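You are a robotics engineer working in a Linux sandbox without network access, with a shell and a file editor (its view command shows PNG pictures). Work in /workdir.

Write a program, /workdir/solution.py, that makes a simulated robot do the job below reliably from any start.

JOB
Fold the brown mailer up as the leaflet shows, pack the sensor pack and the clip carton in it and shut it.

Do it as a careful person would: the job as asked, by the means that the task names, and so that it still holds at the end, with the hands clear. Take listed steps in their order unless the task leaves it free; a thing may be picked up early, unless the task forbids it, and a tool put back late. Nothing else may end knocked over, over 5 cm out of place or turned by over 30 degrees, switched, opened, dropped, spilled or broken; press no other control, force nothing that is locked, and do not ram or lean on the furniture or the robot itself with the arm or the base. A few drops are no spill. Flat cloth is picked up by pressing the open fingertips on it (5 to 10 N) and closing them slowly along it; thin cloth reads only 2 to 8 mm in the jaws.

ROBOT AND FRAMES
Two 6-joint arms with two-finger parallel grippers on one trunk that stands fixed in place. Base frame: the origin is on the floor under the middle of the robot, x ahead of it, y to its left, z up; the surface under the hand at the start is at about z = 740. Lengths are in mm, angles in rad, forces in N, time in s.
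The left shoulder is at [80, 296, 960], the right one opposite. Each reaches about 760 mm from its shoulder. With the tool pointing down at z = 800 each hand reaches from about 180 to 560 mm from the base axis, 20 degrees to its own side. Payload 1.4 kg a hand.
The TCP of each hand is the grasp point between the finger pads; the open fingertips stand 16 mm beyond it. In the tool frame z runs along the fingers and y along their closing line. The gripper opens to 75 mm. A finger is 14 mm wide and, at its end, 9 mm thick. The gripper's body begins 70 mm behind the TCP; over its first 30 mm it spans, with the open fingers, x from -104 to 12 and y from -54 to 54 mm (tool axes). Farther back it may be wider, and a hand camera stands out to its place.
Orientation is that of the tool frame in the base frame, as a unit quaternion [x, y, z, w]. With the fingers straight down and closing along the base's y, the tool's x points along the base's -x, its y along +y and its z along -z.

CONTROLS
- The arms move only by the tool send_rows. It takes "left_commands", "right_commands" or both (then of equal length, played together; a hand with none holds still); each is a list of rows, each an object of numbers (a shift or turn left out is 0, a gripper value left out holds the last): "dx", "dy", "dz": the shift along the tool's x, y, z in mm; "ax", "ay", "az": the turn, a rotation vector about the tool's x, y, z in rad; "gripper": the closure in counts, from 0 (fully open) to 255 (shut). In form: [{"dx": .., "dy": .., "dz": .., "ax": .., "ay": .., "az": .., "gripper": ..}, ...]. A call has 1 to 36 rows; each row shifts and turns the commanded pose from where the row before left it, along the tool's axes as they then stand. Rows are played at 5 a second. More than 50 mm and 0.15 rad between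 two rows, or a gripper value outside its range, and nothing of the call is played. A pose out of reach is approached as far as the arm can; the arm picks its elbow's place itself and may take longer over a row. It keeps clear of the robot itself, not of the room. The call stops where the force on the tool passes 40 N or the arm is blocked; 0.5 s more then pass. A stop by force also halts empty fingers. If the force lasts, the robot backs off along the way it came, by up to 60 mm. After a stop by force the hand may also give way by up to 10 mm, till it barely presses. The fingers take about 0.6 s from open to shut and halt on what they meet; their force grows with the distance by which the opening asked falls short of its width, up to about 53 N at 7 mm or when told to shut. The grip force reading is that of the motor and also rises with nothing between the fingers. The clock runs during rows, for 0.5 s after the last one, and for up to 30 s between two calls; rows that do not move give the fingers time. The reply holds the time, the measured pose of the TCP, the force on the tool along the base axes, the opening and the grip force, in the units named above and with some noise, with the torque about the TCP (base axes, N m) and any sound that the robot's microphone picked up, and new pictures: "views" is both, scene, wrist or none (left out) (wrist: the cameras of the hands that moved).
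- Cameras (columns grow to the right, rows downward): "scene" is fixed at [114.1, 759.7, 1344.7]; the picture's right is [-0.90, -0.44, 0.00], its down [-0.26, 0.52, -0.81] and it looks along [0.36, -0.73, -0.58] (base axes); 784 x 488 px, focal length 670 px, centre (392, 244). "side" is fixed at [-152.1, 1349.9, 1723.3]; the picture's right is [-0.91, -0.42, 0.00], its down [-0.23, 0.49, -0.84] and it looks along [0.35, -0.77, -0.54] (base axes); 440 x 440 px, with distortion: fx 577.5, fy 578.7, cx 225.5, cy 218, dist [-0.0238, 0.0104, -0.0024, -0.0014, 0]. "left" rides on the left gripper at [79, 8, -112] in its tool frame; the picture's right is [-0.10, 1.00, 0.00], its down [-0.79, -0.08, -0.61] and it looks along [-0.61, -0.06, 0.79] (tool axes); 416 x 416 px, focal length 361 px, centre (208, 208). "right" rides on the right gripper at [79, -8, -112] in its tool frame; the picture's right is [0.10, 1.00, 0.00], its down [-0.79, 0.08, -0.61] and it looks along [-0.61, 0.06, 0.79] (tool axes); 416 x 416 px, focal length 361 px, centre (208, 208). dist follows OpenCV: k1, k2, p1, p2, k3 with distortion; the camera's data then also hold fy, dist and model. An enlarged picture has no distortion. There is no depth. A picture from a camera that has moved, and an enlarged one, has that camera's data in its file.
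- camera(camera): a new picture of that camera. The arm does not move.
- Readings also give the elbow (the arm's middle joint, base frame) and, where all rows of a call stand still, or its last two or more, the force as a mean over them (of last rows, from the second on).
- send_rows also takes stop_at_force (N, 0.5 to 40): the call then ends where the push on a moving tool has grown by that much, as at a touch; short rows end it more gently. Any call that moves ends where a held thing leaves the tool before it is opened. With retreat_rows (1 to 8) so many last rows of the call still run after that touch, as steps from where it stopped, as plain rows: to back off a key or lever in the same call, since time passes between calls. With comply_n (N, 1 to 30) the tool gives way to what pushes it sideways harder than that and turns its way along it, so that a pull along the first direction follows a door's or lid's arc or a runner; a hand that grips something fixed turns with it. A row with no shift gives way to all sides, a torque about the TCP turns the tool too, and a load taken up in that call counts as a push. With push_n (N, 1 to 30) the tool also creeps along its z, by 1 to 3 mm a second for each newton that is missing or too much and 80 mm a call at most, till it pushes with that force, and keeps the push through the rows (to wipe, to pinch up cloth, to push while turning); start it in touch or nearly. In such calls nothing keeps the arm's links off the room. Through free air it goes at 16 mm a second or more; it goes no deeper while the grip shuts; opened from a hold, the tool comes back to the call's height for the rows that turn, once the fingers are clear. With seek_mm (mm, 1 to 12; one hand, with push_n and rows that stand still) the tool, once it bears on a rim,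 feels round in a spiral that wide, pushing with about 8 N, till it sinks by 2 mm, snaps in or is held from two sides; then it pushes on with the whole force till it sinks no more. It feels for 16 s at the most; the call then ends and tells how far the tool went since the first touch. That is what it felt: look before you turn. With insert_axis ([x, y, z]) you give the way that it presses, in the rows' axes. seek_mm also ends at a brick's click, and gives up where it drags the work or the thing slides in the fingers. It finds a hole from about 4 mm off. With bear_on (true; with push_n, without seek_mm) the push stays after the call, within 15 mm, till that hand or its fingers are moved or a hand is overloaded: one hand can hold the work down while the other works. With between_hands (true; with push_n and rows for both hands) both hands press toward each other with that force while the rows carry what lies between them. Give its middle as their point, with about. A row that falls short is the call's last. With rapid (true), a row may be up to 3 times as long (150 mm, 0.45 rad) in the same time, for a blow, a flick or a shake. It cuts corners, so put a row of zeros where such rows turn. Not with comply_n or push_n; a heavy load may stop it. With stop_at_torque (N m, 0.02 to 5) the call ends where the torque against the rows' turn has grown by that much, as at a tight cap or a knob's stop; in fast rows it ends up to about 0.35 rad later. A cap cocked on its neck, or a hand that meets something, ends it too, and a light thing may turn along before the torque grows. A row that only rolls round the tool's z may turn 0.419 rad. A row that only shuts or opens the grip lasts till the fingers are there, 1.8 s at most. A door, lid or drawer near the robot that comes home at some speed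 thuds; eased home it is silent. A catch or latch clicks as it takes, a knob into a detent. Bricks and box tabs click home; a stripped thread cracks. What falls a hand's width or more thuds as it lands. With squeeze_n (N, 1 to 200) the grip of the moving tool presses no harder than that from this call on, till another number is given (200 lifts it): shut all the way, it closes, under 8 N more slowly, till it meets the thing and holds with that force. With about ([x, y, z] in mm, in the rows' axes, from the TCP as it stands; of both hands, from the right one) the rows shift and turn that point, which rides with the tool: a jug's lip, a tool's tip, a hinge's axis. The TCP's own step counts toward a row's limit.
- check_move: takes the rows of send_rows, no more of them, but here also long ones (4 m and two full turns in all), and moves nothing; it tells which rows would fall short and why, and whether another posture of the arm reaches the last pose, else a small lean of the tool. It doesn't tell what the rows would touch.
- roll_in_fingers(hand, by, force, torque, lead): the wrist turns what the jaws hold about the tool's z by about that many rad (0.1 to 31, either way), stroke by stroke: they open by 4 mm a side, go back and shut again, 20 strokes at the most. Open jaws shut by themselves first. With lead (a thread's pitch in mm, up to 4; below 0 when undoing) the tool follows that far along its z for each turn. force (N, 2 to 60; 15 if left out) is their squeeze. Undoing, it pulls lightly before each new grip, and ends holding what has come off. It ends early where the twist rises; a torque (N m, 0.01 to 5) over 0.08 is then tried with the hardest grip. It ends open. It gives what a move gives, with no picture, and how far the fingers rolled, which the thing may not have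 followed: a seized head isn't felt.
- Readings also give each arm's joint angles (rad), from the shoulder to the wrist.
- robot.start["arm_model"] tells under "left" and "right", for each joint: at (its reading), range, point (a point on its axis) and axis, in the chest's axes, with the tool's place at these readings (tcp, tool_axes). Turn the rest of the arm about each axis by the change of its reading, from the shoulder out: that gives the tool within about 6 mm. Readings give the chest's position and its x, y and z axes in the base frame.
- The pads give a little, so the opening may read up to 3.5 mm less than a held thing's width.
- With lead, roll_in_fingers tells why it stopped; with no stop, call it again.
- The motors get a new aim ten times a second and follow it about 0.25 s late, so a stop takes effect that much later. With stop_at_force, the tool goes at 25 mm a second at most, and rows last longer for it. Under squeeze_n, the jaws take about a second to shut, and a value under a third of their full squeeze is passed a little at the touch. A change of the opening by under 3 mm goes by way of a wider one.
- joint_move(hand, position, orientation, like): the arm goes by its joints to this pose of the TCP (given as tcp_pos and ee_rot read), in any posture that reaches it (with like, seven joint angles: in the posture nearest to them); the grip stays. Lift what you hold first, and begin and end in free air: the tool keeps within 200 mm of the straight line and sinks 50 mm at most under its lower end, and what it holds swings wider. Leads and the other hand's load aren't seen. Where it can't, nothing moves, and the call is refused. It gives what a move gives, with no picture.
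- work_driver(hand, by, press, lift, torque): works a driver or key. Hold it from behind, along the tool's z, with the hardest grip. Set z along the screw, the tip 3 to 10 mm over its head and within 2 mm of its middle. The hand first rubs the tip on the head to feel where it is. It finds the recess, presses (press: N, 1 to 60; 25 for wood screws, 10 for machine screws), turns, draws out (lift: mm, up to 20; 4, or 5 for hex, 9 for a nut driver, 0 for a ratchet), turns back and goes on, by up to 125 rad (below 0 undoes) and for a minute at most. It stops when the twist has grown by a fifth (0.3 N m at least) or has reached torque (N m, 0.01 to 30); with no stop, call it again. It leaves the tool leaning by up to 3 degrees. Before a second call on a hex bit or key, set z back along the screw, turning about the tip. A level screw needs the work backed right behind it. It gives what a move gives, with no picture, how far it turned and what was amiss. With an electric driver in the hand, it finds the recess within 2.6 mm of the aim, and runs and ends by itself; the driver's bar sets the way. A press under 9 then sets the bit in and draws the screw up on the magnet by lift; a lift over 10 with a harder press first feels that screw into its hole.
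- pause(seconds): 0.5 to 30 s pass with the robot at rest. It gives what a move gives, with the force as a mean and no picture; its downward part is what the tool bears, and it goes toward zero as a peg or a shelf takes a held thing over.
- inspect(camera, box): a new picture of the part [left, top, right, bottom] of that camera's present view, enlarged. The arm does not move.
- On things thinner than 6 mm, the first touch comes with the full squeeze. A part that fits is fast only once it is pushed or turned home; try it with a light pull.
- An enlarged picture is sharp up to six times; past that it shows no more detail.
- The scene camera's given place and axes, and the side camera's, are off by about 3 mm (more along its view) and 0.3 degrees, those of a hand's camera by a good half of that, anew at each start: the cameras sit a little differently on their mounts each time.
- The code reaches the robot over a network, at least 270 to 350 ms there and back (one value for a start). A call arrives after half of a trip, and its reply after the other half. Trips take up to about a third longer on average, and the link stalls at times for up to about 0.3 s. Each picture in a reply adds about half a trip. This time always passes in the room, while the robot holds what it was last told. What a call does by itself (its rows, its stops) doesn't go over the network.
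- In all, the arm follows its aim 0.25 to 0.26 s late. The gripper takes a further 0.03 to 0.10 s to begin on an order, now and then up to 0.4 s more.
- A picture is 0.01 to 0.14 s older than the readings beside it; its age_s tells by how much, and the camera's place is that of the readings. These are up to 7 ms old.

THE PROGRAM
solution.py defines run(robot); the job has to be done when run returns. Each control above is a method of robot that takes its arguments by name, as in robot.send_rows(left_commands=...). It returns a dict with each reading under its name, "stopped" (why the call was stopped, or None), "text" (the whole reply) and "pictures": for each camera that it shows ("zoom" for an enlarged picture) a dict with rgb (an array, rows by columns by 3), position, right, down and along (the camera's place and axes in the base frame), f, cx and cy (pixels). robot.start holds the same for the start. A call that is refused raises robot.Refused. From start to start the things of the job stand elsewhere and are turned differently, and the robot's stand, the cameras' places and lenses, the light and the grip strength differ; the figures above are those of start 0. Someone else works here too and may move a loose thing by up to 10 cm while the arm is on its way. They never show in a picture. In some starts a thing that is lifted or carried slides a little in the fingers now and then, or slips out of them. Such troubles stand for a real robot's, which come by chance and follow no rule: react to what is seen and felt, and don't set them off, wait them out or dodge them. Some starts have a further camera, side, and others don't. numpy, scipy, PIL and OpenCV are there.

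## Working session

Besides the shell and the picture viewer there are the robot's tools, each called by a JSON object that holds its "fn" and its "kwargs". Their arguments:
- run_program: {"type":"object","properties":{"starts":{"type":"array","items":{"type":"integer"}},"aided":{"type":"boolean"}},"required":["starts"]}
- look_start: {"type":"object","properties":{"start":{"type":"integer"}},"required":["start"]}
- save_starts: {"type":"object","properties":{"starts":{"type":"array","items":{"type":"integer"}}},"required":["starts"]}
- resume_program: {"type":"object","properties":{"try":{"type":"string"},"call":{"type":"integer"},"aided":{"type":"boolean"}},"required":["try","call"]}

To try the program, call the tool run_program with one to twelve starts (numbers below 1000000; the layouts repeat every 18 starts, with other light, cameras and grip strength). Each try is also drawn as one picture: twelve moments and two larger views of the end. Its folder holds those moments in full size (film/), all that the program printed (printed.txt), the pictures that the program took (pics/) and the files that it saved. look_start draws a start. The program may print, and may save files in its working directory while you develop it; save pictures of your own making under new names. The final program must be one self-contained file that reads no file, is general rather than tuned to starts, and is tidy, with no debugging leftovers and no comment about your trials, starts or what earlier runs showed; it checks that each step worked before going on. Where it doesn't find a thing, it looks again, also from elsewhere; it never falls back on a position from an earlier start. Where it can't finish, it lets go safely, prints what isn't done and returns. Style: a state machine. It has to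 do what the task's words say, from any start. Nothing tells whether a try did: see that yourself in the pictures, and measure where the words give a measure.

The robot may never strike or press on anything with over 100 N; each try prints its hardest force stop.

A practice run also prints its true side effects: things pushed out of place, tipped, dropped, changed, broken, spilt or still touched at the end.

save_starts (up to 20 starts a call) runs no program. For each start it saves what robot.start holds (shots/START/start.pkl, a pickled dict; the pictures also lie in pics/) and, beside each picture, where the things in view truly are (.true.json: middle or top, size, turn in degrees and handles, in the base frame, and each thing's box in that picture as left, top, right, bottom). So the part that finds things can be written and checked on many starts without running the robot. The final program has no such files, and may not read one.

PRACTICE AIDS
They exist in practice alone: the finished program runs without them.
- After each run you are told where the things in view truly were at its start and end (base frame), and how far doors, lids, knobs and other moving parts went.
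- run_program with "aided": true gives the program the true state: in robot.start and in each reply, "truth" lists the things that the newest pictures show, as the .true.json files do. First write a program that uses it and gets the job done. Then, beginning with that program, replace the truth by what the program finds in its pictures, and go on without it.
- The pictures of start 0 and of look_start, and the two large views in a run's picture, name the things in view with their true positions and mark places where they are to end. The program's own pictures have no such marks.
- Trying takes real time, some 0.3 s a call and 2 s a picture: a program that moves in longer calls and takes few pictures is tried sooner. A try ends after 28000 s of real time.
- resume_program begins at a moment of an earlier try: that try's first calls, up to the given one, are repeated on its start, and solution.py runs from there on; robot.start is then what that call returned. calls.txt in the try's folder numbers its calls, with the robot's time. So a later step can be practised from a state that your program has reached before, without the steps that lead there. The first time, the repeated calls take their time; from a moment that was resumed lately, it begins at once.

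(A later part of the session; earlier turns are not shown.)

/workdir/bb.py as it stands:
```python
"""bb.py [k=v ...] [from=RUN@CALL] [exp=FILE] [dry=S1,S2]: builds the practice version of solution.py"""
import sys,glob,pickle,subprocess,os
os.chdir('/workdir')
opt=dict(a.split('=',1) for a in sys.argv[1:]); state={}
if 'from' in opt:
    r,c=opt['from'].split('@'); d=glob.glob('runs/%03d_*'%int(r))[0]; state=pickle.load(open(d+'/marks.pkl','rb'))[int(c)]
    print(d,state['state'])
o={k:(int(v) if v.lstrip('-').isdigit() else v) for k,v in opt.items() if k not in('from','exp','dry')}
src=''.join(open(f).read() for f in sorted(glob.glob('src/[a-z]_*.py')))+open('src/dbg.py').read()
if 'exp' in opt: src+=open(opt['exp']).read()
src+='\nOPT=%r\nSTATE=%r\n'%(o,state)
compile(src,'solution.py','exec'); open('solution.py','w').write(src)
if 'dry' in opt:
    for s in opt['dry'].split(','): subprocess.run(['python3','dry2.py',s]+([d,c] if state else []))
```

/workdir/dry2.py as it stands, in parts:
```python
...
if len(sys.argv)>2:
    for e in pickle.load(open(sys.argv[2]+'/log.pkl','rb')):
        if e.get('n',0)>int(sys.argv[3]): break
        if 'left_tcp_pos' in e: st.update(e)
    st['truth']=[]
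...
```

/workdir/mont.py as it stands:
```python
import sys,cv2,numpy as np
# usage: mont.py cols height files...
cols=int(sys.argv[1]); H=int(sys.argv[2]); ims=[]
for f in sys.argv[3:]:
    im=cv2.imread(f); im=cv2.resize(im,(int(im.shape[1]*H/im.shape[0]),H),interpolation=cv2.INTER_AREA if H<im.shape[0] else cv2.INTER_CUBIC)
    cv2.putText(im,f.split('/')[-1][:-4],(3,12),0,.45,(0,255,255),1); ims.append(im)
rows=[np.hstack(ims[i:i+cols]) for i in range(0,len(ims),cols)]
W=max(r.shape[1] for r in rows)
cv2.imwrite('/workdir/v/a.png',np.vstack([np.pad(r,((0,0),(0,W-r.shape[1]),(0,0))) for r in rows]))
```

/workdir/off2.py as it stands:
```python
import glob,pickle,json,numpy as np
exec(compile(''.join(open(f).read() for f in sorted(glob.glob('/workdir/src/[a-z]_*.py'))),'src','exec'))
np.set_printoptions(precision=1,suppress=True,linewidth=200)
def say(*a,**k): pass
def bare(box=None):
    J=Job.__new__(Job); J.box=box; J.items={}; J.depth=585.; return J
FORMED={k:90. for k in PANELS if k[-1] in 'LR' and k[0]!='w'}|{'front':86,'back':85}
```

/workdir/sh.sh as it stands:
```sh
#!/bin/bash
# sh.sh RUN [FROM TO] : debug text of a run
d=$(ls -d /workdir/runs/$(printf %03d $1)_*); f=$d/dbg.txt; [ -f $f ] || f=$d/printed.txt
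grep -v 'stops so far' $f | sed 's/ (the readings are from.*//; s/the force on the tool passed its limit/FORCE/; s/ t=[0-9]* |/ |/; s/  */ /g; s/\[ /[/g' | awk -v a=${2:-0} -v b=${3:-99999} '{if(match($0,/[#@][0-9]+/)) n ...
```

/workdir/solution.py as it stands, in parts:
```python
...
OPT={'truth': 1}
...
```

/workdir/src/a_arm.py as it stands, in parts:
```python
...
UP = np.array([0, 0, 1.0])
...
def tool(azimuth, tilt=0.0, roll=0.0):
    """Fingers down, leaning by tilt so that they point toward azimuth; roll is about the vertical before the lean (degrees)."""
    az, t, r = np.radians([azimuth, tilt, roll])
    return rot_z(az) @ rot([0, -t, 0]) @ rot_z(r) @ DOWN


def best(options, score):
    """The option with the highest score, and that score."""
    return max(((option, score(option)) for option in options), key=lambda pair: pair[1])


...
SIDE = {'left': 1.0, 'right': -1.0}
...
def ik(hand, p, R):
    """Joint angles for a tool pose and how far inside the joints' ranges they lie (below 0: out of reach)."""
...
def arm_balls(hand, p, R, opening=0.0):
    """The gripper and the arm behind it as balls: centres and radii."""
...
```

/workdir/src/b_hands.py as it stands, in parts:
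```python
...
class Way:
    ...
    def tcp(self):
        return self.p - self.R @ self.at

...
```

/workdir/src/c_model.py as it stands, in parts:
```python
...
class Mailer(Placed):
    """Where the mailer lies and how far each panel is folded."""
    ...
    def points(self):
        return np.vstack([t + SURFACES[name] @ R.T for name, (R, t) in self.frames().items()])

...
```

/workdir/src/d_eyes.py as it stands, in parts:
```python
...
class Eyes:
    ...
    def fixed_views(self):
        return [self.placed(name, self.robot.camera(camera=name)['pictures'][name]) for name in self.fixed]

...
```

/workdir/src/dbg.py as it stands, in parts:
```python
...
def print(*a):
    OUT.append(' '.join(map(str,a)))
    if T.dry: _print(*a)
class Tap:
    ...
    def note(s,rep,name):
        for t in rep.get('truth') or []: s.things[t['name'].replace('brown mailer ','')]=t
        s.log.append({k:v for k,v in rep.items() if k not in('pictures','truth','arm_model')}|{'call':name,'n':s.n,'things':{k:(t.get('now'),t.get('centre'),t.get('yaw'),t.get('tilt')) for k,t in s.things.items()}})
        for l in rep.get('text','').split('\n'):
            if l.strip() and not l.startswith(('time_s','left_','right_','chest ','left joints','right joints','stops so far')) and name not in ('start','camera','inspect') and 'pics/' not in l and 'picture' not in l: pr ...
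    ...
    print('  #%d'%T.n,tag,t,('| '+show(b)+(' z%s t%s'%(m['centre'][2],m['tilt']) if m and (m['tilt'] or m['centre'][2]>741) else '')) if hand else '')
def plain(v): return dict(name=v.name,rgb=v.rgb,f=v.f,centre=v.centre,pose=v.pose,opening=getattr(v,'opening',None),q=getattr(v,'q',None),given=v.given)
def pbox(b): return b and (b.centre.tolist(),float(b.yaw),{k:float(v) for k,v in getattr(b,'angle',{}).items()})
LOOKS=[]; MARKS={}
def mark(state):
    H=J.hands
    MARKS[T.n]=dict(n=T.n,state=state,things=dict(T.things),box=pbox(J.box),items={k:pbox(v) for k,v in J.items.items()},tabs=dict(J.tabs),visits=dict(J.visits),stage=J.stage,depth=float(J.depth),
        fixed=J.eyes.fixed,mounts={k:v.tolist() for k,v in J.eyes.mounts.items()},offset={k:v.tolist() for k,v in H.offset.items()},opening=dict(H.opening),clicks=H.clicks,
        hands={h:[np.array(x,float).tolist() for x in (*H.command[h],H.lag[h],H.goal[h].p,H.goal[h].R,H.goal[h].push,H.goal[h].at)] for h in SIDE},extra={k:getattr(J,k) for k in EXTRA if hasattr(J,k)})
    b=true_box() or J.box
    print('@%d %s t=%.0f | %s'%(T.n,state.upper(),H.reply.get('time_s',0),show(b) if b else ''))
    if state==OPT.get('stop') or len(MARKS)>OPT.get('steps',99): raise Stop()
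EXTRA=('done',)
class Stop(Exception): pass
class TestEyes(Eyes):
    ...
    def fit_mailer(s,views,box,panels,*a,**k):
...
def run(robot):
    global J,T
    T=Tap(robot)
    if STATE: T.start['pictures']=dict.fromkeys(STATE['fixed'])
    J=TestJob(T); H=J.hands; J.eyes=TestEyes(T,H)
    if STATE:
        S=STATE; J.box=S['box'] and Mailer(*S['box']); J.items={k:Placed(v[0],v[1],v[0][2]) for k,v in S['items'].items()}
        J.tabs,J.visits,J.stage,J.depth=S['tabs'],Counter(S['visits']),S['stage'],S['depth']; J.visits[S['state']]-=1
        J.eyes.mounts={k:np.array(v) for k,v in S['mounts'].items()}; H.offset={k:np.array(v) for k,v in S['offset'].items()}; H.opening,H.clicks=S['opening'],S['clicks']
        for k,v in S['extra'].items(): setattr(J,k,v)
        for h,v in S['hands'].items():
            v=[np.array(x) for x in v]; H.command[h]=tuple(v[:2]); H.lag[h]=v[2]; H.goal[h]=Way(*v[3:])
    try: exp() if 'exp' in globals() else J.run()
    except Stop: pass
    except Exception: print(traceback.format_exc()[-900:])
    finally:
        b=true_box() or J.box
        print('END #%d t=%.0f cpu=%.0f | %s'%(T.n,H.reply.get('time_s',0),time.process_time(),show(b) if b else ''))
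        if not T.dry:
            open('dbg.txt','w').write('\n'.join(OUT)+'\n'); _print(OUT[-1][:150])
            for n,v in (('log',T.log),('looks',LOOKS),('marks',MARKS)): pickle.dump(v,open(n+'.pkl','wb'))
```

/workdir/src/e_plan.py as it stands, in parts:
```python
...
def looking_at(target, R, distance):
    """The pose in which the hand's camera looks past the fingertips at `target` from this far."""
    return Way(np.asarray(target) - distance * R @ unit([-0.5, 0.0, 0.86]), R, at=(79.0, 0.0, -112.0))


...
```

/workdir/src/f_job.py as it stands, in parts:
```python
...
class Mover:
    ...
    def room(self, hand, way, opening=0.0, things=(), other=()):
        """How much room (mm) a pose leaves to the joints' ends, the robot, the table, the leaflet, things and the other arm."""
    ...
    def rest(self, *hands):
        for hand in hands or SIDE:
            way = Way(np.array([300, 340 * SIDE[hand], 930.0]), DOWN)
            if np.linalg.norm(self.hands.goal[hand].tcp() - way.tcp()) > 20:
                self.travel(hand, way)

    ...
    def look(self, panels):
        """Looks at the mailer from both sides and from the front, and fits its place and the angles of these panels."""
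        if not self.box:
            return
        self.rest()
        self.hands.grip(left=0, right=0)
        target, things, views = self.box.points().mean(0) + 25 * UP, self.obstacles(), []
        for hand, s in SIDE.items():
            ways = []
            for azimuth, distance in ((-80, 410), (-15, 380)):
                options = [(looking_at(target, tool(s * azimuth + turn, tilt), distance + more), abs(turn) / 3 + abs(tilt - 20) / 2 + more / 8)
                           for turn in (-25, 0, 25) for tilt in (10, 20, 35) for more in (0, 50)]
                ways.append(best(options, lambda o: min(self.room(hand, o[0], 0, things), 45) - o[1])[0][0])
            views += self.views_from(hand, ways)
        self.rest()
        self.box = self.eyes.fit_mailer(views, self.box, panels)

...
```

{"fn": "resume_program", "kwargs": {"try": "runs/058_start17", "call": 625, "aided": true}}

```text
start 17: the program ran to its end; ended at 2079 s after 95 calls; force stops 0; side effects: none; picture: runs/059_start17/film.png
truly, at the start (base frame, mm): brown mailer middle [387.0, 68.0, 741.0], turned -149.0 degrees; sensor pack middle [382.0, 270.0, 748.0], turned -12.0 degrees; brown mailer inside top [389.0, 65.0, 742.0], turned -149.0 degrees; clip carton middle [284.0, -147.0, 748.0], turned -23.0 degrees; brown mailer front wall middle [344.0, 138.0, 741.0], turned to 0.0 degrees (shut 90.0, open 0.0); brown mailer right inner wall middle [236.0, -24.0, 741.0], turned to 0.0 degrees (shut 90.0, open 0.0); brown mailer right wall top middle [262.0, -8.0, 741.0], turned to 0.0 degrees (shut 90.0, open 0.0); brown mailer right front ear middle [254.0, 82.0, 741.0], turned to -0.0 degrees (shut 90.0, open 0.0); brown mailer right back ear middle [338.0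, -56.0, 741.0], turned to 0.0 degrees (shut 90.0, open 0.0); brown mailer right outer wall middle [289.0, 8.0, 741.0], turned to -0.0 degrees (shut 90.0, open 0.0); brown mailer left front ear middle [436.0, 193.0, 741.0], turned to -0.0 degrees (shut 90.0, open 0.0); brown mailer right lid wing middle [389.0, -125.0, 741.0], turned to 0.0 degrees (shut 90.0, open 0.0); brown mailer back wall middle [430.0, -2.0, 741.0], turned to -0.0 degrees (shut 90.0, open 0.0); brown mailer left outer wall middle [485.0, 128.0, 741.0], turned to -0.0 degrees (shut 90.0, open 0.0); brown mailer lid middle [472.0, -72.0, 741.0], turned to -0.0 degrees (shut 90.0, open 0.0); brown mailer left wall top middle [512.0, 144.0, 741.0], turned to 0.0 degrees (shut 90.0, open 0.0)
truly, at the end (base frame, mm): brown mailer middle [402.0, -5.0, 741.0], turned -92.0 degrees; sensor pack middle [404.0, -4.0, 750.0], turned -91.0 degrees; brown mailer inside top [406.0, -5.0, 742.0], turned -92.0 degrees; clip carton middle [408.0, -4.0, 767.0], turned 89.0 degrees; brown mailer right wall top middle [400.0, -89.0, 800.0], turned to 77.7 degrees (shut 90.0, open 0.0); brown mailer right front ear middle [367.0, -88.0, 770.0], turned to 89.4 degrees (shut 90.0, open 0.0); brown mailer left wall top middle [405.0, 79.0, 799.0], turned to 86.7 degrees (shut 90.0, open 0.0); brown mailer right outer wall middle [400.0, -91.0, 770.0], turned to 89.6 degrees (shut 90.0, open 0.0); brown mailer left front ear middle [372.0, 80.0, 770.0], turned to 89.4 degrees (shut 90.0, open 0.0); brown mailer right inner wall middle [400.0, -86.0, 772.0], turned to 101.5 degrees (shut 90.0, open 0.0); brown mailer right lid wing middle [403.0, -83.0, 775.0], turned to 89.0 degrees (shut 90.0, open 0.0); brown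 mailer left outer wall middle [405.0, 81.0, 770.0], turned to 89.5 degrees (shut 90.0, open 0.0); brown mailer right back ear middle [431.0, -89.0, 769.0], turned to 89.5 degrees (shut 90.0, open 0.0); brown mailer left inner wall middle [404.0, 76.0, 771.0], turned to 92.5 degrees (shut 90.0, open 0.0); brown mailer left lid wing middle [407.0, 73.0, 775.0], turned to 89.0 degrees (shut 90.0, open 0.0); brown mailer left back ear middle [436.0, 78.0, 769.0], turned to 89.4 degrees (shut 90.0, open 0.0)
truly, parts that move: brown mailer front wall turns from 90 (shut) to 0 (open) degrees: 0 at the start, -33 to 145.9 on the way, 84.8 at the end; brown mailer right inner wall turns from 90 (shut) to 0 (open) degrees: 0 at the start, 0 to 107.5 on the way, 101.5 at the end; brown mailer right wall top turns from 90 (shut) to 0 (open) degrees: 0 at the start, 0 to 78.8 on the way, 77.7 at the end; brown mailer right front ear turns from 90 (shut) to 0 (open) degrees: -0 at the start, -10 to 161.4 on the way, 89.4 at the end; brown mailer right back ear turns from 90 (shut) to 0 (open) degrees: 0 at the start, -35.8 to 162.1 on the way, 89.5 at the end; brown mailer right outer wall turns from 90 (shut) to 0 (open) degrees: -0 at the start, -2.8 to 90.4 on the way, 89.6 at the end; brown mailer left front ear turns from 90 (shut) to 0 (open) degrees: -0 at the start, -10 to 162.9 on the way, 89.4 at the end; brown mailer right lid wing turns from 90 (shut) to 0 (open) degrees: 0 at the start, -2.9 to 119.9 on the way, 89 at the end
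END #720 t=2079 cpu=9 | 402,-5,-92 f=85 b=88 lid=95 tuck=84 tR=78 iR=102 wR=89 tL=87 wL=89
```

```bash
cd /workdir && ls runs | tail -1; ./sh.sh 59 | head -50
```

```text
059_start17
@625 FOLD TUCK | 400,-4,-92 f=86 b=84 lid=-5 tR=78 iR=101 wR=62 tL=87 wL=60
 #625 holder 12 
 #633 over 45 90 [17.2 97.7 148.8] err[-2.6 -3.3 0.6] F[1. 0.3 -0.2] g2 | 400,-4,-92 f=85 b=84 lid=-26 tuck=112 tR=78 iR=101 wR=62 tL=87 wL=60
@652 LOWER LID | 400,-4,-92 f=85 b=84 tuck=60 tR=78 iR=101 wR=62 tL=87 wL=59
 #657 lowered [-66.2 -20.5 79.7] err[4.3 -0.4 3.2] F[-0.3 0.8 0.4] g42 | 400,-5,-92 f=85 b=84 lid=57 tuck=60 tR=78 iR=101 wR=119 tL=87 wL=111
 #667 pressed [-27.5 -21. 70.3] err[0.5 -3.7 -2. ] F[0.3 -1. 2.2] g0 | 400,-4,-92 f=85 b=87 lid=84 tuck=59 tR=78 iR=101 wR=89 tL=87 wL=89
@682 TUCK IN | 400,-4,-92 f=85 b=88 lid=59 tuck=58 tR=78 iR=101 wR=88 tL=87 wL=88
 #687 over [-0.1 -35.6 91.1] err[-0.8 5. 3.1] F[1.4 -3.2 0. ] g0 | 399,-4,-93 f=85 b=88 lid=55 tuck=114 tR=78 iR=101 wR=88 tL=87 wL=88
 #688 in [-0.2 -48.1 58.1] err[-0.2 -1.1 -0.1] F[-0.5 -3.2 2.3] g0 | 401,-4,-92 f=85 b=88 lid=75 tuck=103 tR=78 iR=101 wR=88 tL=87 wL=88
@703 PRESS LID | 402,-5,-92 f=85 b=88 lid=75 tuck=95 tR=78 iR=101 wR=88 tL=87 wL=88
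 #705 shut [1.6 -35.1 55.3] err[1.6 -2.5 -4.6] F[0.4 0.1 3.9] g0 | 402,-5,-92 f=85 b=88 lid=95 tuck=84 tR=78 iR=102 wR=89 tL=87 wL=89
END #720 t=2079 cpu=9 | 402,-5,-92 f=85 b=88 lid=95 tuck=84 tR=78 iR=102 wR=89 tL=87 wL=89
```

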